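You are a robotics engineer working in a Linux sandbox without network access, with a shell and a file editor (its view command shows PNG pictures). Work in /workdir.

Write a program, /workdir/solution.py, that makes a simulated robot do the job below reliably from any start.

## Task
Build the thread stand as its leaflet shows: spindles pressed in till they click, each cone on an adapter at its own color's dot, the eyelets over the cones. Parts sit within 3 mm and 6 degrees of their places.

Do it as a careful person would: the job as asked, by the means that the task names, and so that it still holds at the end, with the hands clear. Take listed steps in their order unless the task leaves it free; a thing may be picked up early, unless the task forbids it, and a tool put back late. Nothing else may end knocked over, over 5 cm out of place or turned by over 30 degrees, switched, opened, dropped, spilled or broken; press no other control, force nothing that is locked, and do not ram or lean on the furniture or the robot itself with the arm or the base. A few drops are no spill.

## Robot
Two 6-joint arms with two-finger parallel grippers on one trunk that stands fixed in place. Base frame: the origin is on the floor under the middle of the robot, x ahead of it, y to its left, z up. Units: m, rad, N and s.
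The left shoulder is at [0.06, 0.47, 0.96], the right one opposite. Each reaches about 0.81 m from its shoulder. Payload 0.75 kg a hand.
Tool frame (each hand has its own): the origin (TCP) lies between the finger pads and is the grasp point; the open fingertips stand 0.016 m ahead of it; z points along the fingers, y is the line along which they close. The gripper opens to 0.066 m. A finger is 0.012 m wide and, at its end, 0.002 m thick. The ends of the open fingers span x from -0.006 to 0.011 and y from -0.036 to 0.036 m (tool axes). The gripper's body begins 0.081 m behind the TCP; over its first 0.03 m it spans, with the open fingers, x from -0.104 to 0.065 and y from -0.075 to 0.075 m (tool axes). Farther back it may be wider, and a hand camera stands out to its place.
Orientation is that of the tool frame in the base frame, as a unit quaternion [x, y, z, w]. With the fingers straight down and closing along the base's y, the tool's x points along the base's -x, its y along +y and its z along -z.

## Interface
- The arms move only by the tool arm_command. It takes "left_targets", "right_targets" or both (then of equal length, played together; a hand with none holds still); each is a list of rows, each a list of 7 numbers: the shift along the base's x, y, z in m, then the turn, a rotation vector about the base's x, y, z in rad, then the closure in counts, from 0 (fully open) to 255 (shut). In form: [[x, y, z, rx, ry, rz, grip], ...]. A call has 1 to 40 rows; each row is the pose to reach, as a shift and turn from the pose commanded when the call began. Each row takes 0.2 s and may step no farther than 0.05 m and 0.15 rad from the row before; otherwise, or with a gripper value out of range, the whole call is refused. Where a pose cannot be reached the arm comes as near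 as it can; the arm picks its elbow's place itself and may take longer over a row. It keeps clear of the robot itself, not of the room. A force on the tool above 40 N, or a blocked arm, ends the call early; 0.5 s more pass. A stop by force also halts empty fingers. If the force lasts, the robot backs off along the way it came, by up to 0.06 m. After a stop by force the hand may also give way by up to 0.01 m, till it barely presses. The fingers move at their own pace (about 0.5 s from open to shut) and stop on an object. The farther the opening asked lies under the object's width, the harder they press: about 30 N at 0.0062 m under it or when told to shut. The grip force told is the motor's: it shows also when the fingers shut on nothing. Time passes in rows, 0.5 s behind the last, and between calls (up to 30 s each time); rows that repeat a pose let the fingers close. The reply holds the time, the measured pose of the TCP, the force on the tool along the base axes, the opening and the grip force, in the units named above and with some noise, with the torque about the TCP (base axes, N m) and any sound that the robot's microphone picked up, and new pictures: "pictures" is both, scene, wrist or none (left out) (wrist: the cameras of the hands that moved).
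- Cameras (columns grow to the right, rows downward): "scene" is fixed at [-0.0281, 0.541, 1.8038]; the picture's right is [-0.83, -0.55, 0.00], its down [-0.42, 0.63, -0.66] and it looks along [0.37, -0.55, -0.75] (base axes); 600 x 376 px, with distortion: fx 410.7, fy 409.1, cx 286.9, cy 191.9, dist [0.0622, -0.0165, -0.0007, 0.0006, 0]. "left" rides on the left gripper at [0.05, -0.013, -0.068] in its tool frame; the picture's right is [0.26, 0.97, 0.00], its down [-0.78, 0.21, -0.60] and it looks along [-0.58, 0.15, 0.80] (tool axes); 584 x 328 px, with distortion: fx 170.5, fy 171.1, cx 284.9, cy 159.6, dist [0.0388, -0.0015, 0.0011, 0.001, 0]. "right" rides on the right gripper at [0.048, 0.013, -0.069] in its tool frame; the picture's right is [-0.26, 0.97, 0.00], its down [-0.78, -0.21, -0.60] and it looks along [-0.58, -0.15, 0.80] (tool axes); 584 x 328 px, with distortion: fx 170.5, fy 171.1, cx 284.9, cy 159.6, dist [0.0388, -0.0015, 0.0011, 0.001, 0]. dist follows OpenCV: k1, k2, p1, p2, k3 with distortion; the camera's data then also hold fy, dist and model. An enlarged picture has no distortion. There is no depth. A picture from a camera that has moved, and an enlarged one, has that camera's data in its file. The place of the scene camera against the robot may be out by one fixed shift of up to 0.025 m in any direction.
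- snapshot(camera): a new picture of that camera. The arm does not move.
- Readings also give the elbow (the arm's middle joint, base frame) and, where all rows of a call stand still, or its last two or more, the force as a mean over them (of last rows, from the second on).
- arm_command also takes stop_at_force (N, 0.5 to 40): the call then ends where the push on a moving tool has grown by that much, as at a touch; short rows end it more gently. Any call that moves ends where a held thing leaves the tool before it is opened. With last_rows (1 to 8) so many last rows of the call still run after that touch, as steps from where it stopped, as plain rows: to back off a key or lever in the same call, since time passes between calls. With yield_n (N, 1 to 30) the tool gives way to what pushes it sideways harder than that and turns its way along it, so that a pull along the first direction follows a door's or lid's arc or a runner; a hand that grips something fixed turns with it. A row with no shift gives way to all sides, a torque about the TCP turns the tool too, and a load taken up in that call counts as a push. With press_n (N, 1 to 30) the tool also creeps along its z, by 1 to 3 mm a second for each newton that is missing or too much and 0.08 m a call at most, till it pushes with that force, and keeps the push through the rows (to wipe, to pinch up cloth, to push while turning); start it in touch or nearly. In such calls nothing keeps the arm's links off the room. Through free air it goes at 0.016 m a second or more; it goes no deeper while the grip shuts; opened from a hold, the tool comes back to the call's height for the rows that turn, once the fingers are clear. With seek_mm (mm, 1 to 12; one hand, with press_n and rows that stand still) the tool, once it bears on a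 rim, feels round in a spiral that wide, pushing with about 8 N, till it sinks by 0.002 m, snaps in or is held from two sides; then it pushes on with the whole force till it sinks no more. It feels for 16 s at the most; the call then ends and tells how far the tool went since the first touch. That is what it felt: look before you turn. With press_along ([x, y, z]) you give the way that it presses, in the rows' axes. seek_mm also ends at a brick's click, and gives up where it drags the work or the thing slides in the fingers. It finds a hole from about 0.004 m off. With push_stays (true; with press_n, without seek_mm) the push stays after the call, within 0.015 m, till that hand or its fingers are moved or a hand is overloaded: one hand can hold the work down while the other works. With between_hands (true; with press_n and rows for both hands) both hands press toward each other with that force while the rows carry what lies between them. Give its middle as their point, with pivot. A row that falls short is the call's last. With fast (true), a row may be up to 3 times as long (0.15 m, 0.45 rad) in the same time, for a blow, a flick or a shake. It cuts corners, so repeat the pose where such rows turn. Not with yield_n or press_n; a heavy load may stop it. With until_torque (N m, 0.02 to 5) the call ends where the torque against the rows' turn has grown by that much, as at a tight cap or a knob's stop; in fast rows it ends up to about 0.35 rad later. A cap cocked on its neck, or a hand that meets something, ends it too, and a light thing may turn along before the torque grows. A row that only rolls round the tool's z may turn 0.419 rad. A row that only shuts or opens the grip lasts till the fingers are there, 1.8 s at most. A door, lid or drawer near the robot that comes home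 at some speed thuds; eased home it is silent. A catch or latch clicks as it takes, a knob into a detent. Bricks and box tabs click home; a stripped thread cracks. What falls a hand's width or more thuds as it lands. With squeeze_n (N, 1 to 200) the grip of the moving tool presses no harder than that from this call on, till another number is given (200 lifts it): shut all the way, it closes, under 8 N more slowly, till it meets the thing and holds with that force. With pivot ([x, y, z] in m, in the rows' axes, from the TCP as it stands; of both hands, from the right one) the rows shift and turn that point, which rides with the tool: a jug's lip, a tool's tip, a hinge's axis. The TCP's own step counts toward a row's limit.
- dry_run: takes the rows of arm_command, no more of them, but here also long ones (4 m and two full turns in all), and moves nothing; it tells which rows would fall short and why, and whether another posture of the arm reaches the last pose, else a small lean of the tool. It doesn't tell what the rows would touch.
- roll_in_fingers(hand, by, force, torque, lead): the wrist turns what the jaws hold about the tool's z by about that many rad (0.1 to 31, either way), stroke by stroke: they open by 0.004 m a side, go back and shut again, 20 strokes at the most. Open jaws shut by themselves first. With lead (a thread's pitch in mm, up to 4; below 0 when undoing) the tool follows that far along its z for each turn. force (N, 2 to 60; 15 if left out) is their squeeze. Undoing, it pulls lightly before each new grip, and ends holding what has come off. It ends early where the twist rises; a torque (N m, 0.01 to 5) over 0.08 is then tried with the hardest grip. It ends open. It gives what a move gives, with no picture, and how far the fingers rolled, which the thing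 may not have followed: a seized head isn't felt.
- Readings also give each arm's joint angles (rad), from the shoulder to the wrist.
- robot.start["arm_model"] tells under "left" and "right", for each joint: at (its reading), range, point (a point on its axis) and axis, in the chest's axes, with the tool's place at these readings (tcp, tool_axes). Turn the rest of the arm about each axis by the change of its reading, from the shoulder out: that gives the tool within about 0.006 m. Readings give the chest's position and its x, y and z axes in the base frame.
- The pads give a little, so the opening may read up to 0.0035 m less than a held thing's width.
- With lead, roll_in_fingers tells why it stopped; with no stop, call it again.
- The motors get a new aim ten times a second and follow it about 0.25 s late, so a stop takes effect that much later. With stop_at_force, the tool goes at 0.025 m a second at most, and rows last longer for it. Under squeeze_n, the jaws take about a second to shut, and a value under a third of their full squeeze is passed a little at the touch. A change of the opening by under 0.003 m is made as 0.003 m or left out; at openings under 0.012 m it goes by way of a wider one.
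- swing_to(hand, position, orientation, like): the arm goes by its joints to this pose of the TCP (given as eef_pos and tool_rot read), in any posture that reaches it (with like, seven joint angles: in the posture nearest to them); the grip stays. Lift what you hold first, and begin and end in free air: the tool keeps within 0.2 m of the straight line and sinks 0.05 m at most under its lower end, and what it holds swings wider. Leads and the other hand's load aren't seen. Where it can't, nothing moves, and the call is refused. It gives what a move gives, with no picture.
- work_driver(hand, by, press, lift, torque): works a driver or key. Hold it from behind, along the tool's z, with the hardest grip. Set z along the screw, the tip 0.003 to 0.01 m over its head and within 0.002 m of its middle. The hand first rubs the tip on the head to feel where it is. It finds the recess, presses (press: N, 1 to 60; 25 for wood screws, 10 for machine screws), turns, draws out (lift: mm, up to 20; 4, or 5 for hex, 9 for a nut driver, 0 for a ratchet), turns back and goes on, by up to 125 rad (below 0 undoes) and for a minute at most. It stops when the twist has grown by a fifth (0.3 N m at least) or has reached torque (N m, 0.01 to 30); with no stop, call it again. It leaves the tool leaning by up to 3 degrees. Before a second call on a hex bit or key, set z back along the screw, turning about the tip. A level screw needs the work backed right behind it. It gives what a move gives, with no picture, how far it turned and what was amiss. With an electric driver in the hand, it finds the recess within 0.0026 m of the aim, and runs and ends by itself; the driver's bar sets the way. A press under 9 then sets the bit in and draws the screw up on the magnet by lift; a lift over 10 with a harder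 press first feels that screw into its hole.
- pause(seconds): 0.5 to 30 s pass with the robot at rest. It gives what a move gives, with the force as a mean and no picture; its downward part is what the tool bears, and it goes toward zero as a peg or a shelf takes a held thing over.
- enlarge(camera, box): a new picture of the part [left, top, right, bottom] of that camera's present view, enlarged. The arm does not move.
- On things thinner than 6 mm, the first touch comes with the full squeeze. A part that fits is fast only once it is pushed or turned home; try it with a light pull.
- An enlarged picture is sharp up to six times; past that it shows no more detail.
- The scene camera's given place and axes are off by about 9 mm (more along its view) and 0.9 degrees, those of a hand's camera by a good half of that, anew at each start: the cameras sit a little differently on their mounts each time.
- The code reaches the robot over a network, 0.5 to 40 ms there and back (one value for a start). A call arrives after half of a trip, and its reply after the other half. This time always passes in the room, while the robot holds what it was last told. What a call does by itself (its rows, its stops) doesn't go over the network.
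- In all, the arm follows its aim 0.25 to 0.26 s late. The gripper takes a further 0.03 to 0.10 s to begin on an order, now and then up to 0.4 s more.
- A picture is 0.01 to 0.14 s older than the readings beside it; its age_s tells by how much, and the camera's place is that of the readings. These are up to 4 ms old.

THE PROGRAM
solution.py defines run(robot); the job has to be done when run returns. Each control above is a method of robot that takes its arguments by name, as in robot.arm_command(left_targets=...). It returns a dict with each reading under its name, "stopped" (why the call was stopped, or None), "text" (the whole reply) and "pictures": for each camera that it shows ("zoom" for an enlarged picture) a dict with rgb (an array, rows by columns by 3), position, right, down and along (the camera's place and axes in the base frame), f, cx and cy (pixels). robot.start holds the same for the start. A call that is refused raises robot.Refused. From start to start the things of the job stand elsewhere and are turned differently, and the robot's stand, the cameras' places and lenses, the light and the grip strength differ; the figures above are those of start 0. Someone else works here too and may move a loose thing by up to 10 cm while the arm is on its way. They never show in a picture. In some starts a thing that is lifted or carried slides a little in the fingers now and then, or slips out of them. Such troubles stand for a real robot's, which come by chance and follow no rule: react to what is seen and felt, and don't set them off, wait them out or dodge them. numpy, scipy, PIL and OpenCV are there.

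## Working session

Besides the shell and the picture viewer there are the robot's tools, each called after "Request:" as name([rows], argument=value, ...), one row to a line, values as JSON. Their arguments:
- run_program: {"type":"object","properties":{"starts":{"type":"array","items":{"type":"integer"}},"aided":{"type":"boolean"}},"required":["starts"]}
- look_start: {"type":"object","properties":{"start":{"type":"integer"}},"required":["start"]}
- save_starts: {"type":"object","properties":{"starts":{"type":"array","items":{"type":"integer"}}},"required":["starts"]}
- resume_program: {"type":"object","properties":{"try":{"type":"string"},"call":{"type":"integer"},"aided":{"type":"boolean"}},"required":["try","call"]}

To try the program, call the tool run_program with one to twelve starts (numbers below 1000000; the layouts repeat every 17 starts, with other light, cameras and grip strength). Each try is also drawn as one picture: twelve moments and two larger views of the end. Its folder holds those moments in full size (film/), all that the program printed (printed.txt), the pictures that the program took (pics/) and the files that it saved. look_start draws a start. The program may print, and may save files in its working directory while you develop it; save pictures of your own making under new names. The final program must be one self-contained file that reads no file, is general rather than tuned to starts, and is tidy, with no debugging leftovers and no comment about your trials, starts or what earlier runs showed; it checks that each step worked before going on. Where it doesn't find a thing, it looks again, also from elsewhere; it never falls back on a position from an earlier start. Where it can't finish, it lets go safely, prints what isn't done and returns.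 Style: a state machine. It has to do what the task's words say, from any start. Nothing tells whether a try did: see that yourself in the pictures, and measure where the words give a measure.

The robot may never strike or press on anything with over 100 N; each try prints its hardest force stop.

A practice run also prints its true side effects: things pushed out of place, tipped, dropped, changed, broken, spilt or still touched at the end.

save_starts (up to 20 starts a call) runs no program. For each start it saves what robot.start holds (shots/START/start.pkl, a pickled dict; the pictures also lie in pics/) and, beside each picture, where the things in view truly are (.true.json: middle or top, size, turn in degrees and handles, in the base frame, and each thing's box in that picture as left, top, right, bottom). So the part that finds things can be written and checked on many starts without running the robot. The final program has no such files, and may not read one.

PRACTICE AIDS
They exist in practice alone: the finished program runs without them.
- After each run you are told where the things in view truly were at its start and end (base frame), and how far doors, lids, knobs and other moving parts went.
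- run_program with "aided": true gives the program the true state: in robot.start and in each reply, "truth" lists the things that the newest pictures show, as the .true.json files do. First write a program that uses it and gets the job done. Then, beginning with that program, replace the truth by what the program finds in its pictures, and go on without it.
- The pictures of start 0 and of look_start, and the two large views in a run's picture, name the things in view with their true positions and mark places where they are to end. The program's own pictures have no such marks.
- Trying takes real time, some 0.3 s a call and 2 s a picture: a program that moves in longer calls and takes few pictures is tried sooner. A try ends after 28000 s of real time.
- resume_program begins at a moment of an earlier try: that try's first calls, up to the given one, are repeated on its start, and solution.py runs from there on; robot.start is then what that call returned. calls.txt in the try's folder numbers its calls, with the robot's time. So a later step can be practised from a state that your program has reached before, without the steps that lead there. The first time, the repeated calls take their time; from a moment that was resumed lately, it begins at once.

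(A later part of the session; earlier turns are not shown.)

```bash
cd /workdir/dev; cat job.py
```

```text
from plan import *
from enum import Enum, auto

# ---------------------------------------------------------------- the job

MOST_SETBACKS = 9
MOST_PECKS = 8
ENGAGED = 2.5 * MM
SEAT_TOLERANCE = np.array([2.5 * MM, 5 * DEG])
LOOKOUTS = {"left": (0.25, 0.05), "right": (-0.48, -0.3, -0.14)}
REST_POSTURES = {"left": [tucked(0.9), tucked(1.5), np.array([1.5, 0.3, 1.2, 0.0, 1.9, 0.0])],
                 "right": [tucked(0.0), tucked(0.3), tucked(0.6)]}


class State(Enum):
    CALIBRATE = auto()
    SURVEY = auto()
    NEXT_STEP = auto()
    PICK = auto()
    MAKE_ROOM = auto()
    HAND_OVER = auto()
    LINE_UP = auto()
    PRESS_HOME = auto()
    CHECK_SEAT = auto()
    RECOVER = auto()
    SET_DOWN = auto()
    FINISH = auto()
    END = auto()


class Setback(Exception):
    """A move did not do what it was meant to."""


@dataclass(eq=False)
class Step:
    """One part to fit: on which earlier step's part and where, how far it slides on, its play, and the pushes (N)."""
    name: str
    host: "Step"
    seat: np.ndarray
    lead: float
    play: float
    pushes: tuple
    part: Thing = None

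    @property
    def clicks(self):
        return self.name == "spindle"

    def place(self, base):
        """Where its part is to end."""
        host = self.host
        return (base.pose if not host else host.part.pose if host.part else host.place(base)) @ self.seat


def leaflet_steps(colours):
    flange, shank = shift(z=FLANGE), SPINDLE_TOP - FLANGE
    spindles = [Step("spindle", None, shift(*hole), PEG, 0.2 * DEG, (10, 15, 20, 24, 28, 31)) for hole in HOLES]
    adapters = [Step("adapter", spindle, flange, shank, DEG, (4, 8, 12)) for spindle in spindles]
    cones = [Step(colour + " cone", spindle, flange, shank, DEG, (4, 8)) for colour, spindle in zip(colours, spindles)]
    mast = Step("mast", None, shift(*SOCKET_FLOOR), SOCKET_DEPTH, 0.7 * DEG, (6, 12, 18, 24))
    bar = Step("bar", mast, shift(z=MAST_SHOULDER), MAST_TOP - MAST_SHOULDER, DEG, (5, 10, 16, 22))
    return spindles + adapters + cones + [mast, bar]


class Builder:
    """The state machine; each state is the method of that name, and returns the next state."""

    def __init__(self, robot):
        self.bench, self.state, self.setbacks = Bench(robot), State.CALIBRATE, 0
        self.steps, self.step, self.part, self.twist = [], None, None, np.eye(4)

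    def advance(self):
        try:
            self.state = getattr(self, self.state.name.lower())()
        except Exception as setback:  # A refused call or a failed computation is a setback like any other.
            print(f"{self.state.name.lower()}: {setback}")
            self.setbacks += 1
            self.state = State.RECOVER if self.setbacks < MOST_SETBACKS + 4 else State.END

    # ---- states

    def calibrate(self):
        for arm in self.bench.arms:
            self.bench.calibrate_hand(arm)
            arm.travel([arm.posture, self.rest_posture(arm)])
        return State.SURVEY

    def survey(self):
        bench = self.bench
        for camera, picture in self.views():
            bench.study(camera, picture)
            if bench.one("base") and not self.steps:
                colours = bench.dot_colours(camera, picture)
                self.steps = leaflet_steps(colours) if colours else []
        if not (bench.one("base") and self.steps):
            raise Setback("the base and its dots are not to be seen")
        return self.onward()

    def next_step(self):
        self.step, self.part, self.setbacks = self.due, None, 0
        return State.PICK if self.step else State.FINISH

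    def pick(self):
        option = NO_OPTION
        for part in self.bench.loose(self.step.name):
            option = self.plan(part).picking(option, aside=self.step is not self.due)
        if not option.choice:
            return State.MAKE_ROOM
        self.part, arm, grip = option.choice
        self.park(self.bench.other(arm))
        self.take_hold(arm, grip)
        self.glide(arm, shift(z=LIFT) @ arm.pose)
        self.check_hold(arm)
        return self.onward()

    def make_room(self):
        """Turn to a tall part of a later step that stands in the way, to lay it aside."""
        bench, wanted = self.bench, self.bench.loose(self.due.name)
        hindrances = [(np.linalg.norm((thing.middle - part.middle)[:2]) - thing.corners[:, 2].max() + TABLE, k)
                      for k, step in enumerate(self.steps) for thing in bench.loose(step.name) for part in wanted
                      if step.name != self.due.name and thing.middle[2] > TABLE + 0.03]
        if self.step is not self.due or not hindrances or min(hindrances)[0] > 0.02:
            self.step = self.due
            raise Setback(f"no {self.step.name} is within sight and reach")
        self.step = self.steps[min(hindrances)[1]]
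        return State.PICK

    def hand_over(self):
        giver, taker = self.holder, self.bench.other(self.holder)
        option = self.plan(self.part).passing(giver, giver.grip)
        if not option.choice:
            return State.SET_DOWN
        meeting, grip = option.choice
        self.park(taker)
        self.go(giver, meeting @ giver.grip.pose)
        self.check_hold(giver)
        self.take_hold(taker, grip)
        self.let_go(giver)
        self.park(giver)
        self.check_hold(taker)
        return self.onward()

    def line_up(self):
        """Bring the part over its seat, and dab it down from just above until it goes on."""
        bench, arm = self.bench, self.holder
        self.twist = inv(self.target) @ self.plan(self.part).seating(arm.grip).choice
        self.go(arm, self.tool_over_seat(self.step.lead + HOVER))
        self.check_hold(arm)
        bench.review(arm.camera, arm.camera.take(), [bench.one("base")])
        if not bench.one("base"):
            raise Setback("the base is not where it was")
        self.sight(bench.overview)
        self.sight(arm.camera)
        arm.clicked = False
        for peck in range(MOST_PECKS):
            aside = (rot(EZ * 2.4 * peck) @ EX)[:2] * 0.45 * MM * peck ** 0.5
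            self.poise(arm, aside)
            if self.dab(arm, aside):
                return State.PRESS_HOME
        raise Setback(f"the {self.step.name} does not go on")

    def press_home(self):
        arm, step = self.fitter, self.step
        if not arm.load:
            self.take_hold(arm, arm.grip)
            self.check_hold(arm)
        self.glide(arm, self.tool_over_seat(0.0), 0.006, free=False)
        for force in () if arm.clicked else step.pushes:
            posture = joints_for(arm.side, self.tool_over_seat(max(self.height, 0)))
            if not arm.push(posture, self.target[:3, 3], -EZ * force) or arm.clicked:
                break
            if self.sight(arm.camera) and (self.height < MM and not step.clicks or self.off_line() > 4 * MM):
                break
        arm.relax()
        if not arm.clicked and self.height > step.lead - ENGAGED:
            raise Setback(f"the {step.name} does not go on")
        self.leave_on_seat()
        self.let_go(arm)
        return State.CHECK_SEAT

    def check_seat(self):
        part, step = self.part, self.step
        for camera in self.inspections():
            self.sight(camera)
            if part.quality and self.height_doubt < 0.8 * MM and self.is_home:
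                break
        if not part.quality:
            self.bench.miss(part)
            raise Setback(f"the {step.name} is not to be seen on its seat")
        if not self.is_home:
            raise Setback(f"the {step.name} is not home")
        part.put(step.seat @ self.twist, spread((0.3 * MM, 0.3 * MM, 0.2 * MM), step.play), self.host)
        step.part = part
        return State.NEXT_STEP

    def recover(self):
        bench = self.bench
        if self.holder and self.holder.width < EMPTY:
            self.holder.load = None
            if bench.one("base") and self.off_line() < 8 * MM:
                self.leave_on_seat()
                self.come_clear(self.fitter)
                return State.CHECK_SEAT
            self.give_up_for_lost()
        for arm in sorted(bench.arms, key=lambda arm: arm is self.holder):
            self.come_clear(arm)
        if self.setbacks >= MOST_SETBACKS:
            return State.SET_DOWN if self.holder else State.FINISH
        if self.holder:
            bench.study(bench.overview, bench.panorama())
            fit_to_go_on = self.setbacks % 2 and bench.one("base") and self.sight_load(self.holder)
            return self.onward() if fit_to_go_on else State.SET_DOWN
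        return State.SURVEY if self.setbacks > 1 or not self.step or bench.mislaid() else self.onward()

    def set_down(self):
        """Lay the part on the table, to be picked up afresh."""
        arm, part = self.holder, self.part
        self.park(self.bench.other(arm))
        place = self.plan(part).laying(arm).choice
        if place is None:
            raise Setback(f"there is no room to lay the {part.kind.name} down")
        self.go(arm, shift(z=LIFT) @ place @ inv(part.local))
        self.check_hold(arm)
        self.glide(arm, shift(z=-MM) @ place @ inv(part.local), 0.006, free=False)
        part.put(place, part.kind.doubt(place, 5 * MM))
        self.let_go(arm)
        self.bench.study(arm.camera, arm.camera.take())
        self.step, self.part, self.setbacks = self.due, None, self.setbacks + 1
        return State.PICK if self.setbacks < MOST_SETBACKS else State.FINISH

    def finish(self):
        for arm in self.bench.arms:
            self.park(arm)
        return State.END

    # ---- where the part is, and where it is to go

    @property
    def holder(self):
        return next((arm for arm in self.bench.arms if arm.load), None)

    @property
    def due(self):
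        return next((step for step in self.steps if not step.part), None)

    @property
    def host(self):
        return self.step.host.part if self.step.host else self.bench.one("base")

    @property
    def target(self):
        return self.step.place(self.bench.one("base"))

    @property
    def fitter(self):
        return nearest_arm(self.bench, self.target)

    @property
    def height(self):
        return (inv(self.target) @ self.part.pose)[2, 3]

    @property
    def height_doubt(self):
        return self.bench.belief.relation(self.part, self.host)[1][2, 2] ** 0.5

    @property
    def is_home(self):
        miss = np.linalg.norm(gap(self.part.local, self.step.seat @ self.twist).reshape(2, 3), axis=1)
        return (miss < SEAT_TOLERANCE).all() and (not self.step.clicks or self.fitter.clicked or self.height < 0.6 * MM)

    def off_line(self, aside=(0, 0)):
        """How far sideways the end that goes on first is off its line."""
        tip = EZ * -PEG if self.step.clicks else np.zeros(3)
        return np.linalg.norm(apply(inv(self.target) @ self.part.pose, tip)[:2] - aside)

    def tool_over_seat(self, height, aside=(0, 0)):
        return self.target @ shift(*aside, height) @ self.twist @ inv(self.part.local)

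    def plan(self, part):
        return Plan(self.bench, part, self.target, self.step.lead)

    def onward(self):
        """The state that takes the job on from where the part is now."""
        if not self.step:
            return State.NEXT_STEP
        if self.part and self.part.parent and self.part.misses and not self.holder:
            self.give_up_for_lost()
        if not (self.part and self.part.parent):
            return State.PICK
        if not self.holder:
            return State.CHECK_SEAT if self.is_home else State.PRESS_HOME
        if self.step is not self.due:
            return State.SET_DOWN
        if self.holder is not self.fitter:
            return State.HAND_OVER
        return State.SET_DOWN if self.plan(self.part).seating(self.holder.grip).choice is None else State.LINE_UP

    def leave_on_seat(self):
        """Once it is let go, the part stays as high as it is or slides down."""
        half = np.clip(self.height, 0, self.step.lead) / 2
        unsure = half + min(2 * self.height_doubt, 2 * MM) + (2 if self.step.clicks else 0.6) * MM
        self.part.put(self.step.seat @ self.twist @ shift(z=half), spread((0.4 * MM, 0.4 * MM, unsure), 2 * DEG), self.host)
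        self.part.quality = 0.0
        self.allow_for_touch()

    def allow_for_touch(self):
        """A touch may have shifted the base, and tilted the host within its play."""
        self.bench.one("base").loosen(spread((0.4 * MM, 0.4 * MM, 0), (0, 0, 0.2 * DEG)))
        if self.step.host:
            self.host.loosen(spread(0, self.step.host.play))

    def give_up_for_lost(self):
        place = self.part.kind.settled(self.part.pose, TABLE)
        self.part.put(place, self.part.kind.doubt(place, 8 * MM))
        self.bench.miss(self.part)

    # ---- moves

    def go(self, arm, goal):
        """Travel to a tool pose or a posture, round whatever is in the way."""
        goal = joints_for(arm.side, goal) if goal.ndim == 2 else goal
        way = route(self.bench, arm, goal) if np.isfinite(strain(goal)) else None
        if way is None:
            raise Setback(f"there is no free way for the {arm.side} hand")
        if not arm.travel(way):
            raise Setback(f"the {arm.side} hand was stopped on its way")

    def glide(self, arm, goal, step=0.012, free=True):
        if not arm.glide(goal, step, free):
            raise Setback(f"the {arm.side} hand was stopped")

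    def poise(self, arm, aside):
        """Bring the part to just over its seat, or a little aside of that, stroke by stroke."""
        for leeway in np.array([0.5, 0.6, 0.7, 0.9, 1.1, 1.3]) * MM:
            goal = self.tool_over_seat(self.step.lead + 3 * MM, aside)
            if np.linalg.norm(gap(goal, arm.pose)[:3]) > 2 * HOVER or not arm.come_down(goal):
                raise Setback(f"the {self.step.name} cannot be brought over its seat")
            if not self.sight(arm.camera):
                raise Setback(f"the {self.step.name} is not in the hand as it was")
            if self.off_line(aside) < leeway:
                return

    def dab(self, arm, aside):
        """Lower the part until it goes on or slides off its line; tells whether it is on."""
        for depth in np.array([4, 4, 5, 6]) * MM:
            if not arm.sink(depth):
                raise Setback(f"the {arm.side} hand was stopped")
            self.allow_for_touch()
            if arm.clicked or self.sight(arm.camera) and self.height < self.step.lead - ENGAGED:
                return True
            if min(self.off_line(), self.off_line(aside)) > 1.5 * MM:
                return False
        return self.height < self.step.lead - MM

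    def rest_posture(self, arm):
        """The posture at rest that hides least of the table from the fixed camera."""
        table = np.array([(x, y, TABLE) for x in np.arange(0.3, 0.7, 0.04) for y in np.arange(-0.68, 0.42, 0.04)])
        eye = self.bench.overview.pose[:3, 3]
        return min(REST_POSTURES[arm.side], key=lambda q: hidden_by(arm.body(q), eye, table, 0.005).sum() // 4)

    def park(self, arm):
        rest = self.rest_posture(arm)
        if sweep(arm.posture, rest) > 0.05:
            self.go(arm, rest)

    def come_clear(self, arm):
        """Lift the load off whatever it is close to, or draw the empty hand back from it."""
        if not arm.load and arm.closure == SHUT and arm.width > EMPTY:
            arm.open_to(arm.width + 0.012)
        for _ in range(4):
            goal = shift(z=0.025) @ arm.pose if arm.load else arm.pose @ shift(z=-0.025)
            crowded = space_for(self.bench, arm).crowding(laden(arm, arm.posture), ON_THE_WAY) > 0.5
            if crowded and np.isfinite(strain(joints_for(arm.side, goal))):
                arm.glide(goal, free=False)

    def take_hold(self, arm, grip):
        bench, part, camera = self.bench, self.part, arm.camera
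        self.go(arm, part.pose @ grip.pose @ shift(z=-STAND_OFF))
        arm.open_to(grip.opening)
        picture = camera.take()
        bench.review(camera, picture, [thing for thing in bench.things if thing is not part and thing.kind.roughness < MM])
        nudges = [] if part.parent else [part.kind.doubt(part.pose, 5 * MM) + spread(0, DEG)]
        if not bench.track(camera, picture, part, nudges):
            if not part.parent:
                bench.miss(part)
                bench.look_for(camera, picture, bench.mislaid())
            raise Setback(f"the {part.kind.name} is not where it was")
        bench.look_for(camera, picture, bench.mislaid())
        space = space_for(bench, arm, part)
        if any(space.crowding(parts, AT_WORK * (0, 1)) >= 1 for parts in backing(arm.side, part.pose @ grip.pose, grip.opening)):
            raise Setback(f"there is no room to grip the {part.kind.name}")
        self.glide(arm, part.pose @ grip.pose @ shift(z=-0.024))
        if not bench.track(camera, camera.take(part.corners), part, nudges or [spread(MM, DEG)]):
            raise Setback(f"the {part.kind.name} is not where it was")
        for _ in range(3):
            self.glide(arm, part.pose @ grip.pose, 0.006)
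            if np.linalg.norm(gap(arm.pose, part.pose @ grip.pose)[:3]) < 2 * MM:
                break
        held = inv(arm.pose) @ part.pose
        arm.open_to(0)
        if not max(grip.width - 4.5 * MM, EMPTY) < arm.width < grip.width + 2 * MM:
            raise Setback(f"the fingers closed to {arm.width / MM:.1f} mm")
        held[:3, 3] -= EY * apply(held @ grip.pose, (PAD_MIDDLE, 0, 0.006))[1]
        part.put(held, spread(0, 0), arm)
        arm.load, arm.grip = part, grip
        part.loosen(arm.slip_doubt())

    def let_go(self, arm):
        arm.load = None
        arm.open_to(arm.grip.opening)
        self.glide(arm, arm.pose @ shift(z=-STAND_OFF))

    # ---- looks

    def views(self):
        """Pictures of the whole table from the fixed camera, then of its parts from the hands; elsewhere each time."""
        bench = self.bench
        for arm in bench.arms:
            self.park(arm)
        yield bench.overview, bench.panorama()
        stray = rot(EZ * 2.4 * self.setbacks) @ EX * 0.06 * bool(self.setbacks)
        for arm in bench.arms:
            arm.open_to(OPEN)
            for y in LOOKOUTS[arm.side]:
                point = np.array([bench.front + 0.11, y, TABLE]) + stray
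                if self.look_from_above(arm, point):
                    yield arm.camera, arm.camera.take(box_corners(point - (0.11, 0.17, 0), point + (0.17, 0.17, 0)))
                    if not bench.complete():
                        yield arm.camera, arm.camera.take()
            self.park(arm)

    def inspections(self):
        """The cameras to look at the seat with, each as soon as it is in place."""
        arm = self.fitter
        yield arm.camera
        yield self.bench.overview
        if self.look_from_above(arm, self.part.middle):
            yield arm.camera
        self.park(arm)
        yield self.bench.overview

    def look_from_above(self, arm, point):
        posture = lookout(space_for(self.bench, arm), arm, point)
        if posture is not None:
            self.go(arm, posture)
        return posture is not None

    def sight_load(self, arm):
        """Measure how the load sits between the fingers."""
        part, camera, slip = arm.load, arm.camera, arm.slip_doubt()
        found = (self.bench.track(camera, camera.take(part.corners), part, [4 * slip])
                 or self.bench.track(camera, camera.take(), part, [16 * slip, 64 * slip]))
        arm.grip = arm.grip._replace(pose=inv(part.local))
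        return found

    def check_hold(self, arm):
        if arm.width < EMPTY or not self.sight_load(arm):
            raise Setback(f"the {self.part.kind.name} is not in the hand as it was")

    def sight(self, camera):
        """Measure the part and what it goes on in one picture; tells whether the part was seen."""
        bench, mouth = self.bench, apply(self.target, EZ * self.step.lead)
        picture = camera.take(np.r_[self.part.corners, box_corners(mouth - (0.04, 0.05, 0), mouth + (0.04, 0.05, 0))])
        for thing in dict.fromkeys((bench.one("base"), self.host)):
            if bench.in_view(camera, picture, thing) > 0.1:
                bench.measure(camera, picture, thing)
        slips = [4 * self.holder.slip_doubt() if self.holder else spread(MM, 1.5 * DEG)] if camera.arm else []
        return bench.in_view(camera, picture, self.part) > 0.1 and bench.track(camera, picture, self.part, slips)


def run(robot):
    builder = Builder(robot)
    while builder.state is not State.END:
        builder.advance()
    undone = [step.name for step in builder.steps if not step.part] if builder.steps else ["everything"]
    print("not fitted: " + ", ".join(undone) if undone else "the thread stand is built")
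```

```bash
cd /workdir/dev; cat belief.py kinds.py
```

```text
from vis import *
from kin import *

# ---------------------------------------------------------------- what is where, and how surely


class Belief:
    """One Kalman filter over the arms' joint offsets, the cameras' mounts and the poses of all things."""

    def __init__(self):
        self.frames, self.cov = [], np.zeros((0, 0))

    def add(self, frame):
        self.frames.append(frame)
        self.cov = np.pad(self.cov, (0, 6))
        return slice(len(self.cov) - 6, len(self.cov))

    def saved(self):
        return self.cov.copy(), [dict(vars(frame)) for frame in self.frames]

    def restore(self, saved):
        self.cov = saved[0].copy()
        for frame, state in zip(self.frames, saved[1]):
            vars(frame).update(state)

    def relation(self, thing, viewer):
        """How a thing's pose against the viewer depends on the error terms, and its covariance."""
        point = thing.pose[:3, 3]
        H = thing.slope(point) - viewer.slope(point)
        return H, H @ self.cov @ H.T

    def learn(self, H, info, pull, noise):
        """Take in a measurement of H @ errors plus noise, given as its information matrix and vector."""
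        gain = self.cov @ H.T @ np.linalg.inv(np.eye(6) + info @ (H @ self.cov @ H.T + noise))
        step = gain @ pull
        self.cov = self.cov - gain @ info @ H @ self.cov
        self.cov = (self.cov + self.cov.T) / 2
        for frame in self.frames:
            frame.nudge(step[frame.index])


class Frame:
    """A pose that is estimated, in the room or riding on a parent frame."""

    def __init__(self, belief, T, cov, parent=None):
        self.belief, self.index = belief, belief.add(self)
        self.put(T, cov, parent)

    def put(self, T, cov, parent=None):
        """Forget what was known; T and cov are in the parent's axes."""
        self.local, self.parent = T, parent
        self.belief.cov[self.index] = 0
        self.belief.cov[:, self.index] = 0
        self.loosen(cov)

    def loosen(self, cov):
        self.belief.cov[self.index, self.index] += cov

    def nudge(self, d):
        self.local = moved(self.local, d)

    @property
    def pose(self):
        return self.parent.pose @ self.local if self.parent else self.local

    def slope(self, point):
        """The shift and turn at a point riding on this frame, for each error term."""
        J = self.parent.slope(point) if self.parent else np.zeros((6, len(self.belief.cov)))
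        axes = self.parent.pose[:3, :3] if self.parent else np.eye(3)
        J[:, self.index] = leverage_at(point - self.pose[:3, 3], axes)
        return J


class Camera(Frame):
    """A camera whose true mount is learnt from what it sees."""

    def __init__(self, belief, robot, name, arm=None):
        self.robot, self.name, self.arm, self.casts = robot, name, arm, []
        self.view = Picture(robot.start["pictures"][name])
        if arm:
            self.told_mount = inv(arm.reading) @ self.view.pose
            super().__init__(belief, self.told_mount, spread(5 * MM, 0.6 * DEG), arm)
        else:
            super().__init__(belief, self.view.pose, spread(14 * MM, 0.8 * DEG))

    def pixels(self, points):
        self.view.pose = self.pose
        return self.view.project(points)

    def level_doubt(self, point):
        """Covariance of the table's height and slant at a point, as this camera sees it."""
        J = self.slope(point) * np.c_[[0, 0, 1, 1, 1, 0]]
        return J @ self.belief.cov @ J.T

    def shoot(self, points=None):
        """The data of a new picture: the whole view, or enlarged to what it takes to show the points."""
        size = np.array([self.view.width, self.view.height])
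        part = 1.0
        if points is not None:
            pixels = self.pixels(points).clip(0, size)
            part = max((np.ptp(pixels, axis=0) / size).max() * 1.05, 1 / 6)
        if part > 0.8:
            return self.robot.snapshot(camera=self.name)["pictures"][self.name]
        corner = ((pixels.min(0) + pixels.max(0) - part * size) / 2).clip(0, size * (1 - part))
        box = [int(v) for v in np.r_[corner, corner + part * size]]
        return self.robot.enlarge(camera=self.name, box=box)["pictures"]["zoom"]

    def develop(self, data):
        """The picture, with the camera's estimated pose and its colour cast."""
        picture = Picture(data)
        if self.arm:
            self.arm.joints = joints_for(self.arm.side, picture.pose @ inv(self.told_mount))
        picture.pose = self.pose
        table = picture.table_tone()
        if table is not None:
            self.casts.append(table)
        if self.casts:
            picture.cast[:2] = np.median(self.casts, axis=0)[:2]
        picture.cast[2] = picture.cast[2] if table is None else table[2]
        return picture

    def take(self, points=None):
        return self.develop(self.shoot(points))

    def measure(self, picture, thing, blockers, seen=None):
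        """Fit the thing to a picture just taken and, if it is really there, learn from that."""
        picture.pose, T, kind = self.pose, thing.pose, thing.kind
        H, doubt = self.belief.relation(thing, self)
        doubt = 1.5 * doubt + kind.model_doubt
        found = (fit(picture, kind.shape, kind.sheen, T, doubt, blockers) if seen is None
                 else refine(picture, kind.shape, kind.paint, seen, T, doubt, blockers))
        step = gap(found.pose, T)
        pull = np.linalg.solve(doubt, step)
        if not kind.tracks(found) or step @ pull > 25:
            return None
        self.belief.learn(H, found.info, pull + found.info @ step, kind.model_doubt)
        picture.pose = self.pose
        return found
from belief import *
from dataclasses import dataclass

# ---------------------------------------------------------------- the things on the table


def upright(T):
    return T[2, 2] > np.cos(5 * DEG)


@dataclass(frozen=True, eq=False)
class Kind:
    """A sort of thing, with the tilts (degrees) at which it rests, the usual first, or leans on something."""
    name: str
    shape: Shape
    paint: str
    count: int = 1
    tilts: tuple = (0,)
    leanings: tuple = ()
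    symmetry: int = 24
    least_share: float = 0.45
    least_cover: float = 0.45
    most_spill: float = 0.25
    most_yaw: float = np.pi
    roughness: float = 0.15 * MM

    @property
    def round(self):
        return self.symmetry > 2

    @property
    def sheen(self):
        """What it may look like in deep shade, or where it mirrors its neighbours."""
        return "pale" if self.paint in ("white", "grey", "steel", "beige") else self.paint

    @property
    def twins(self):
        """The turns that leave it as it is."""
        return np.array([flat(0, 0, 0, 2 * np.pi * k / self.symmetry) for k in range(self.symmetry)])

    @property
    def model_doubt(self):
        return spread(self.roughness, 9 * self.roughness)

    def matches(self, found):
        return found.share > self.least_share and found.cover > self.least_cover and found.support > 8

    def tracks(self, found):
        """Where a thing is expected just there, a good outline will do without its colour."""
        coloured = found.share > self.least_share and found.share ** 2 * found.cover > 0.08
        return (coloured or found.share > 0.6) and found.support > 8

    def resting(self, tilt):
        """Its pose on the table at the room's origin, tilted about its y, or about its x where the tilt is negative."""
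        R = rot((EY if tilt > 0 else EX) * tilt * DEG)
        lowest = (self.shape.vertices @ R[2]).min() if tilt else 0.0
        return pose(R, (0, 0, TABLE - lowest))

    @property
    def rests(self):
        return [self.resting(tilt) for tilt in self.tilts]

    def settled(self, T, level):
        """The pose nearest to T in which it rests on that level."""
        if upright(T):
            return flat(T[0, 3], T[1, 3], level, yaw_of(T))
        return shift(z=level - apply(T, self.shape.vertices)[:, 2].min()) @ T

    def doubt(self, T, sideways):
        """Covariance of its pose where it has been sighted, resting on whatever it rests on."""
        if upright(T):
            return spread((sideways, sideways, 0.3 * MM), (0.1 * DEG, 0.1 * DEG, 0 if self.round else 4 * DEG))
        corners = self.shape.vertices @ T[:3, :3].T
        across = unit(np.cross(EZ, T[:3, 2]) + 1e-9 * EY)
        return spread((sideways, sideways, 1.2 * MM), (0, 5 * DEG, 5 * DEG),
                      np.c_[np.cross(across, EZ), across, EZ], corners[corners[:, 2].argmin()])


class Thing(Frame):
    def __init__(self, belief, kind, T, cov, parent=None):
        super().__init__(belief, T, cov, parent)
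        self.kind, self.quality, self.misses = kind, 0.0, 0

    @property
    def present(self):
        """Whether it, and whatever it sits on, was there at the last look."""
        return not self.misses and (not isinstance(self.parent, Thing) or self.parent.present)

    @property
    def solid(self):
        return self.kind.shape, self.pose

    @property
    def middle(self):
        return apply(self.pose, self.kind.shape.ball[0])

    @property
    def corners(self):
        return apply(self.pose, self.kind.shape.vertices)


COLOURS = ("red", "yellow", "green", "blue")
KINDS = {kind.name: kind for kind in (
    Kind("base", BASE, "beige", symmetry=1, most_spill=0.35),
    Kind("rack", RACK, "wood", symmetry=2, least_share=0.3),
    Kind("leaflet", LEAFLET, "white", symmetry=1, least_share=0.3, most_spill=1, most_yaw=0.5, roughness=4 * MM),
    Kind("vase", VASE, "mint", least_share=0.3, roughness=4 * MM),
    Kind("dish", DISH, "white", least_share=0.35, roughness=2 * MM),
    *(Kind(colour + " cone", CONE, colour, tilts=(0, 96), least_share=0.4) for colour in COLOURS),
    Kind("spool", SPOOL, "red tan", roughness=MM),
    Kind("bar", BAR, "grey", tilts=(0, 164), symmetry=1, least_share=0.4),
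    Kind("mast", MAST, "steel", tilts=(-90, 90), symmetry=2, least_share=0.43),
    Kind("spindle", SPINDLE, "white", 4, (102,), (70, 37, 55, 86, 116)),
    Kind("adapter", ADAPTER, "grey", 4, (0, 95, 180)),
    Kind("thimble", THIMBLE, "steel", least_share=0.3, least_cover=0.35, roughness=MM))}
```

```bash
cd /workdir/dev; cat vis.py
```

```text
from shapes import *
from collections import namedtuple

# ---------------------------------------------------------------- pictures

GAMMA = 2.2
BINS = 8

# Middle and tolerance of each material's warmth, hue and lightness (logarithms), against the table's.
PAINTS = {"table": ((0.00, 0.00, 0.0), (0.26, 0.10, 0.9)), "wood": ((0.02, -0.15, 0.4), (0.28, 0.095, 0.55)),
          "beige": ((-0.50, -0.10, 0.8), (0.16, 0.07, 0.6)), "grey": ((-0.77, 0.01, 0.3), (0.28, 0.10, 0.62)),
          "white": ((-0.70, 0.00, 1.0), (0.29, 0.09, 1.05)), "steel": ((-0.55, 0.04, 0.2), (0.40, 0.11, 1.3)),
          "tan": ((-0.34, -0.09, 0.8), (0.20, 0.10, 0.55)), "black": ((-0.75, 0.00, -0.6), (0.35, 0.20, 1.0)),
          "mint": ((-0.70, -0.45, 0.5), (0.35, 0.28, 1.0)), "pale": ((-0.50, -0.05, 0.5), (0.42, 0.18, 1.5)),
          "red": ((0.45, 1.00, -0.2), (0.60, 0.55, 1.2)), "yellow": ((0.65, -1.10, 0.7), (0.70, 0.60, 1.2)),
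          "green": ((-0.95, -1.25, 0.4), (0.45, 0.55, 1.2)), "blue": ((-1.75, 0.16, 0.1), (0.55, 0.35, 1.2))}


class Picture:
    """One picture with its lens; `pose` is where its camera is taken to be."""

    def __init__(self, data):
        self.rgb = np.ascontiguousarray(data["rgb"])
        self.height, self.width = self.rgb.shape[:2]
        self.f = np.array([data["f"], data.get("fy", data["f"])], float)
        self.centre = np.array([data["cx"], data["cy"]], float) - 0.5
        self.dist = np.asarray(data.get("dist", np.zeros(5)), float)
        u, _, vt = np.linalg.svd(np.c_[data["right"], data["down"], data["along"]])
        self.pose = pose(u @ vt, data["position"])
        self.cast = np.float32([0.75, 0.0, 4.2])
        self.edge_maps, self.paint_maps = {}, {}

    @property
    def eye(self):
        return self.pose[:3, 3]

    @cached_property
    def light(self):
        """The picture in linear light, where a blurred edge keeps its true place."""
        return cv2.GaussianBlur((self.rgb.astype(np.float32) / 255) ** GAMMA, (0, 0), 0.8)

    @cached_property
    def tone(self):
        """Warmth, hue and lightness of each pixel."""
        red, green, blue = np.moveaxis(np.log(cv2.GaussianBlur(self.rgb.astype(np.float32), (0, 0), 0.8) + 4), 2, 0)
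        return np.dstack([red - blue, red + blue - 2 * green, green])

    def table_tone(self):
        """The tone of the table's top, if enough of it shows."""
        tone, (x, y) = self.tone[::4, ::4], self.footprint(4)
        bare = (x > 0.3) & (x < 0.7) & (np.abs(y) < 0.6) & (tone[..., 0] > 0.5) & (np.abs(tone[..., 1]) < 0.1)
        return np.median(tone[bare], axis=0) if bare.mean() > 0.03 else None

    def likeness(self, paint):
        """For each pixel, from 0 to 1, how much it looks like one of the materials named."""
        if paint not in self.paint_maps:
            misses = [cv2.transform(np.square(np.square((self.tone - (middle + self.cast)) / tolerance)), np.ones((1, 3)))
                      for middle, tolerance in np.float32([PAINTS[name] for name in paint.split()])]
            self.paint_maps[paint] = np.exp(-np.min(misses, axis=0))
        return self.paint_maps[paint]

    def silhouette(self, shape, T):
        mask = np.zeros((self.height, self.width), np.uint8)
        for corners in shape.corners:
            points = apply(T, corners)
            points = points[(points - self.eye) @ self.pose[:3, 2] > 0.005]
            if len(points) > 2:
                cv2.fillConvexPoly(mask, cv2.convexHull(self.project(points).round().astype(np.int32)), 1)
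        return mask > 0

    def project(self, points):
        local = apply(inv(self.pose), points)
        xy = (local[..., :2] / np.maximum(local[..., 2:], 1e-4)).clip(-3, 3)
        if self.dist.any():
            k1, k2, p1, p2, _ = self.dist
            x, y = xy[..., 0], xy[..., 1]
            r2 = x * x + y * y
            k = 1 + k1 * r2 + k2 * np.minimum(r2, 4) ** 2
            xy = np.stack([x * k + 2 * p1 * x * y + p2 * (r2 + 2 * x * x),
                           y * k + p1 * (r2 + 2 * y * y) + 2 * p2 * x * y], -1)
        return xy * self.f + self.centre

    def rays(self, pixels):
        bent = (np.asarray(pixels, float).reshape(-1, 2) - self.centre) / self.f
        xy = cv2.undistortPoints(bent[:, None], np.eye(3), self.dist)[:, 0]
        return unit(np.c_[xy, np.ones(len(xy))] @ self.pose[:3, :3].T)

    def on_level(self, pixels, z):
        rays = self.rays(pixels)
        return self.eye + rays * ((z - self.eye[2]) / np.minimum(rays[:, 2], -1e-3))[:, None]

    def footprint(self, step):
        """Where the ray of every so-manieth pixel meets the table's level: its x and its y."""
        rows, columns = np.mgrid[:self.height:step, :self.width:step]
        return self.on_level(np.c_[columns.ravel(), rows.ravel()], TABLE).T[:2].reshape(2, *rows.shape)

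    def over(self, front, back, right):
        """The pixels that look down onto the table's top between these edges."""
        x, y = self.footprint(4)
        within = ((x > front) & (x < back) & (y > right) & (y < 0.5)).astype(np.uint8)
        return cv2.resize(within, (self.width, self.height)) > 0

    def inside(self, pixels, margin=0):
        return ((pixels >= margin) & (pixels <= (self.width - 1 - margin, self.height - 1 - margin))).all(-1)

    def find_edges(self, pixels, normals, reach):
        """Offset along each normal to the best edge within reach (pixels), and that edge's strength."""
        n = int(np.ceil(reach)) + 2
        s = np.arange(-n, n + 1)
        line = pixels[:, None] + normals[:, None] * s[:, None]
        side = normals[:, None, ::-1] * (1.5, -1.5)
        profile = sum(sample(self.light, line + k * side) for k in (-1, 0, 1)) / 3
        slope = np.linalg.norm(profile[:, 2:] - profile[:, :-2], axis=2)
        shade = 255 * profile ** (1 / GAMMA)
        strength = np.linalg.norm(shade[:, 3:-1] - shade[:, 1:-3], axis=2) / 2
        peak = (slope[:, 1:-1] >= slope[:, :-2]) & (slope[:, 1:-1] >= slope[:, 2:])
        worth = peak * np.sqrt(strength) * np.exp(-0.5 * (s[2:-2] / (0.6 * reach)) ** 2)
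        k, rows = worth.argmax(1), np.arange(len(pixels))
        a, b, c = slope[rows, k], slope[rows, k + 1], slope[rows, k + 2]
        fine = (0.5 * (a - c) / np.minimum(a - 2 * b + c, -1e-9)).clip(-0.5, 0.5)
        return s[k + 2] + fine, strength[rows, k] * (worth.max(1) > 0)

    def edge_map(self, scale):
        """For each edge direction, how clearly such an edge lies within about `scale` pixels."""
        if scale not in self.edge_maps:
            small = cv2.resize(self.rgb.astype(np.float32), (self.width // scale, self.height // scale),
                               interpolation=cv2.INTER_AREA)
            small = cv2.GaussianBlur(small, (0, 0), 1.0 if scale == 1 else 0.6)
            gx, gy = cv2.Sobel(small, cv2.CV_32F, 1, 0) / 8, cv2.Sobel(small, cv2.CV_32F, 0, 1) / 8
            xx, yy, xy = (gx * gx).sum(2), (gy * gy).sum(2), (gx * gy).sum(2)
            turn, power = 0.5 * np.arctan2(2 * xy, xx - yy), xx + yy
            clear = power / (power + 40 * scale ** 0.5)
            maps = np.zeros((BINS, len(small) + 2, small.shape[1] + 2), np.float16)
            for k in range(BINS):
                # The constant is 0.7 of the mean over all directions, so that mere clutter scores little.
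                maps[k, 1:-1, 1:-1] = cv2.GaussianBlur(clear * (np.cos(turn - k * np.pi / BINS) ** 6 - 0.22), (0, 0), 0.8)
            self.edge_maps[scale] = maps
        return self.edge_maps[scale]

    def edge_score(self, pixels, bins, scale):
        maps = self.edge_map(scale)
        ratio = np.array([maps.shape[2] - 2, maps.shape[1] - 2]) / (self.width, self.height)
        cell = ((pixels + 0.5) * ratio + 1).clip(0, (maps.shape[2] - 1, maps.shape[1] - 1)).astype(int)
        return maps[bins, cell[..., 1], cell[..., 0]]


def sample(image, pixels):
    """The image's values at the pixels (any array that ends in column and row)."""
    pixels = np.asarray(pixels, np.float32)
    grid = pixels.reshape(-1, pixels.shape[-2], 2)
    out = cv2.remap(image, grid, None, cv2.INTER_LINEAR, borderMode=cv2.BORDER_REPLICATE)
    return out.reshape(pixels.shape[:-1] + image.shape[2:])


def mosaic(whole, parts, region):
    """The data of one large picture of the region's points, stitched from a whole view and enlarged parts of it."""
    whole, f = Picture(whole), min(part["f"] for part in parts)
    span = (whole.project(region).clip(0, (whole.width - 1, whole.height - 1)) - whole.centre) / whole.f * f
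    centre, size = -span.min(0), np.ptp(span, axis=0).astype(int).tolist()

    def warped(picture, image, border):
        turned = whole.pose[:3, :3].T @ picture.pose[:3, :3]
        maps = cv2.initUndistortRectifyMap(lens(picture.f, picture.centre), picture.dist, turned, lens((f, f), centre),
                                           size, cv2.CV_32FC1)
        return cv2.remap(image.astype(np.float32), *maps, cv2.INTER_LINEAR, borderMode=border)

    ground = warped(whole, whole.rgb, cv2.BORDER_REPLICATE)
    total, weight = ground * 1e-3, 1e-3
    for tile in map(Picture, parts):
        inset = cv2.distanceTransform(np.pad(np.ones_like(tile.rgb[1:-1, 1:-1, 0]), 1), cv2.DIST_C, 3).clip(0, 30)
        share, part = warped(tile, inset, cv2.BORDER_CONSTANT), warped(tile, tile.rgb, cv2.BORDER_REPLICATE)
        total += share[..., None] * part * np.median((ground[share > 0] + 1) / (part[share > 0] + 1), axis=0)
        weight = weight + share[..., None]
    return dict(parts[0], rgb=(total / weight).clip(0, 255).round().astype(np.uint8), f=f, fy=f,
                cx=centre[0] + 0.5, cy=centre[1] + 0.5)


def lens(f, centre):
    return np.array([[f[0], 0, centre[0]], [0, f[1], centre[1]], [0, 0, 1]])


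def grown(mask, pixels):
    return cv2.dilate(mask.astype(np.uint8), np.ones((2 * pixels + 1,) * 2)) > 0


def hidden_by(blockers, eye, points, slack=0.7 * MM):
    """Which points are hidden from the eye by any of the (shape, pose) pairs."""
    hidden = np.zeros(len(points), bool)
    rays = points - eye
    for shape, T in blockers:
        middle, radius = shape.ball
        to = apply(T, middle) - eye
        t = (rays @ to / (rays * rays).sum(1)).clip(0, 1)
        near = ~hidden & (np.linalg.norm(rays * t[:, None] - to, axis=1) < radius + slack)
        if near.any():
            back = inv(T)
            ahead = points[near] - unit(rays[near]) * 4 * slack
            hidden[near] = shape.hides(apply(back, eye), apply(back, ahead), slack)
    return hidden


# ---------------------------------------------------------------- fitting shapes to pictures

Outline = namedtuple("Outline", "points pixels normals weights")
Fit = namedtuple("Fit", "pose info support share cover")


def leverage_at(offset, axes):
    """Takes a shift and turn in the given axes to the shift and turn at a point `offset` from the pivot."""
    M = np.zeros((6, 6))
    M[:3, :3] = M[3:, 3:] = axes
    M[:3, 3:] = np.cross(axes.T, offset).T
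    return M


def spread(shifts, turns, axes=np.eye(3), pivot=(0, 0, 0)):
    """Covariance of a pose from its doubt along and about some axes, turning about an offset pivot."""
    M = leverage_at(-np.asarray(pivot, float), axes)
    doubt = np.r_[np.broadcast_to(shifts, 3), np.broadcast_to(turns, 3)]
    return M @ np.diag(np.maximum(doubt, 1e-5) ** 2) @ M.T


def outline(picture, shape, T, blockers):
    points, tangents, weights = shape.contour(apply(inv(T), picture.eye))
    points, tangents = apply(T, points), tangents @ T[:3, :3].T
    pixels = picture.project(points)
    shown = picture.inside(pixels, 3)
    shown[shown] = ~hidden_by(blockers, picture.eye, points[shown])
    points, pixels = points[shown], pixels[shown]
    step = picture.project(points + tangents[shown] * shape.step * MM * 0.1) - pixels
    crowding = np.minimum(1, np.linalg.norm(step, axis=1) * 10 / 2.5)
    return Outline(points, pixels, unit(step)[:, ::-1] * (1, -1), weights[shown] * crowding)


def leverage(picture, line, origin):
    """Pixels that each outline point moves along its normal for a shift or turn of the shape."""
    slope = np.stack([((picture.project(line.points + e * 1e-5) - line.pixels) * line.normals).sum(1) / 1e-5
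                      for e in np.eye(3)], 1)
    return np.c_[slope, np.cross(line.points - origin, slope)]


def core_in_view(picture, shape, T, blockers):
    points = apply(T, shape.core)
    return points[picture.inside(picture.project(points)) & ~hidden_by(blockers, picture.eye, points)]


def search(picture, shape, paint, T, cov, blockers, keep=3):
    """The few poses within the doubt `cov` of T that match the picture's edges and colours best."""
    line, core = outline(picture, shape, T, blockers), core_in_view(picture, shape, T, blockers)
    if len(line.points) < 12 or len(core) < 4:
        return [T]
    J = leverage(picture, line, T[:3, 3])
    blur = np.sqrt(((J @ cov) * J).sum(1).mean())
    if blur < 1.5:
        return [T]
    rng = np.random.default_rng(0)
    some = rng.permutation(len(line.points))[:110]
    arms = np.r_[line.points[some], rng.permutation(core)[:30]] - T[:3, 3]
    weights = line.weights[some] / line.weights[some].sum()
    bins = np.round(np.arctan2(line.normals[some, 1], line.normals[some, 0]) / np.pi * BINS).astype(int) % BINS
    root = np.linalg.cholesky(cov)
    _, gain, modes = np.linalg.svd(J @ root / np.sqrt(len(J)), full_matrices=False)
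    size = np.ptp(line.pixels, axis=0).max()
    scale = int(np.clip(2 ** np.round(np.log2(max(1, min(blur / 3, size / 24)))), 1, 8))
    tries = np.r_[np.zeros((1, 6)), rng.normal(size=(int(np.clip(150 * (blur / scale) ** 2, 400, 8000)), 6)) * 1.2]
    scales = [scale] + [s for s in (8, 4, 2, 1) if s <= scale] + [1]
    for level, scale in enumerate(scales):
        d = tries @ root.T
        pixels = picture.project(T[:3, 3] + d[:, None, :3]
                                 + arms @ Rotation.from_rotvec(d[:, 3:]).as_matrix().transpose(0, 2, 1))
        score = (picture.edge_score(pixels[:, :len(some)], bins, scale) @ weights - 0.002 * (tries ** 2).sum(1)
                 + 0.3 * sample(picture.likeness(paint), pixels[:, len(some):]).mean(1))
        last = level == len(scales) - 1
        best = distinct(tries, tries @ modes.T * gain, score, 3 if last else 0.7 * scale, keep if last else 24)
        jitter = rng.normal(size=(len(best), 40, 6)) * np.minimum(0.6, 0.55 * scale / gain) @ modes
        jitter[:, 0] = 0
        tries = (best[:, None] + jitter).reshape(-1, 6)
    return [moved(T, root @ b) for b in best]


def distinct(items, places, scores, apart, count):
    """The items with the best scores, leaving out those whose place is near that of a better one."""
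    order, chosen = np.argsort(-scores)[:600], []
    while len(order) and len(chosen) < count:
        chosen.append(order[0])
        order = order[np.linalg.norm(places[order] - places[order[0]], axis=1) > apart]
    return items[chosen]


def refine(picture, shape, paint, T, prior, cov, blockers):
    """Pull the shape's outline onto the nearest edges, held back by the prior pose and its doubt."""
    stiff = np.linalg.inv(cov)
    for reach in (5, 4, 3, 2.5, 2.5):
        line = outline(picture, shape, T, blockers)
        if not len(line.points):
            return Fit(prior, np.zeros((6, 6)), 0.0, 0.0, 0.0)
        J = leverage(picture, line, T[:3, 3])
        offset, strength = picture.find_edges(line.pixels, line.normals, reach)
        weights, pull, d = line.weights * ((strength - 1.5) / 4).clip(0, 1), stiff @ gap(prior, T), np.zeros(6)
        for width in (reach / 3, reach / 4.5, reach / 6):
            w = weights / (1 + ((offset - J @ d) / width) ** 2) ** 1.5
            info = J.T @ (J * w[:, None])
            d = np.linalg.solve(info + stiff, J.T @ (w * offset) + pull)
        T = moved(T, d)
    support = weights @ np.exp(-0.5 * ((offset - J @ d) / 0.7) ** 2)
    core = core_in_view(picture, shape, T, blockers)
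    cover = sample(picture.likeness(paint), picture.project(core)).mean() if len(core) else 0.0
    return Fit(T, info, support, support / max(line.weights.sum(), 1.0), cover)


def fit(picture, shape, paint, T, cov, blockers, keep=3):
    """The shape's pose near T that suits the picture best, with the evidence for it."""
    stiff = np.linalg.inv(cov)
    fits = [refine(picture, shape, paint, start, T, cov, blockers)
            for start in search(picture, shape, paint, T, cov, blockers, keep)]
    return max(fits, key=lambda f: merit(f) - 0.5 * gap(f.pose, T) @ stiff @ gap(f.pose, T))


def merit(found):
    return found.support * (found.share * (found.cover + 0.2)) ** 0.5
```

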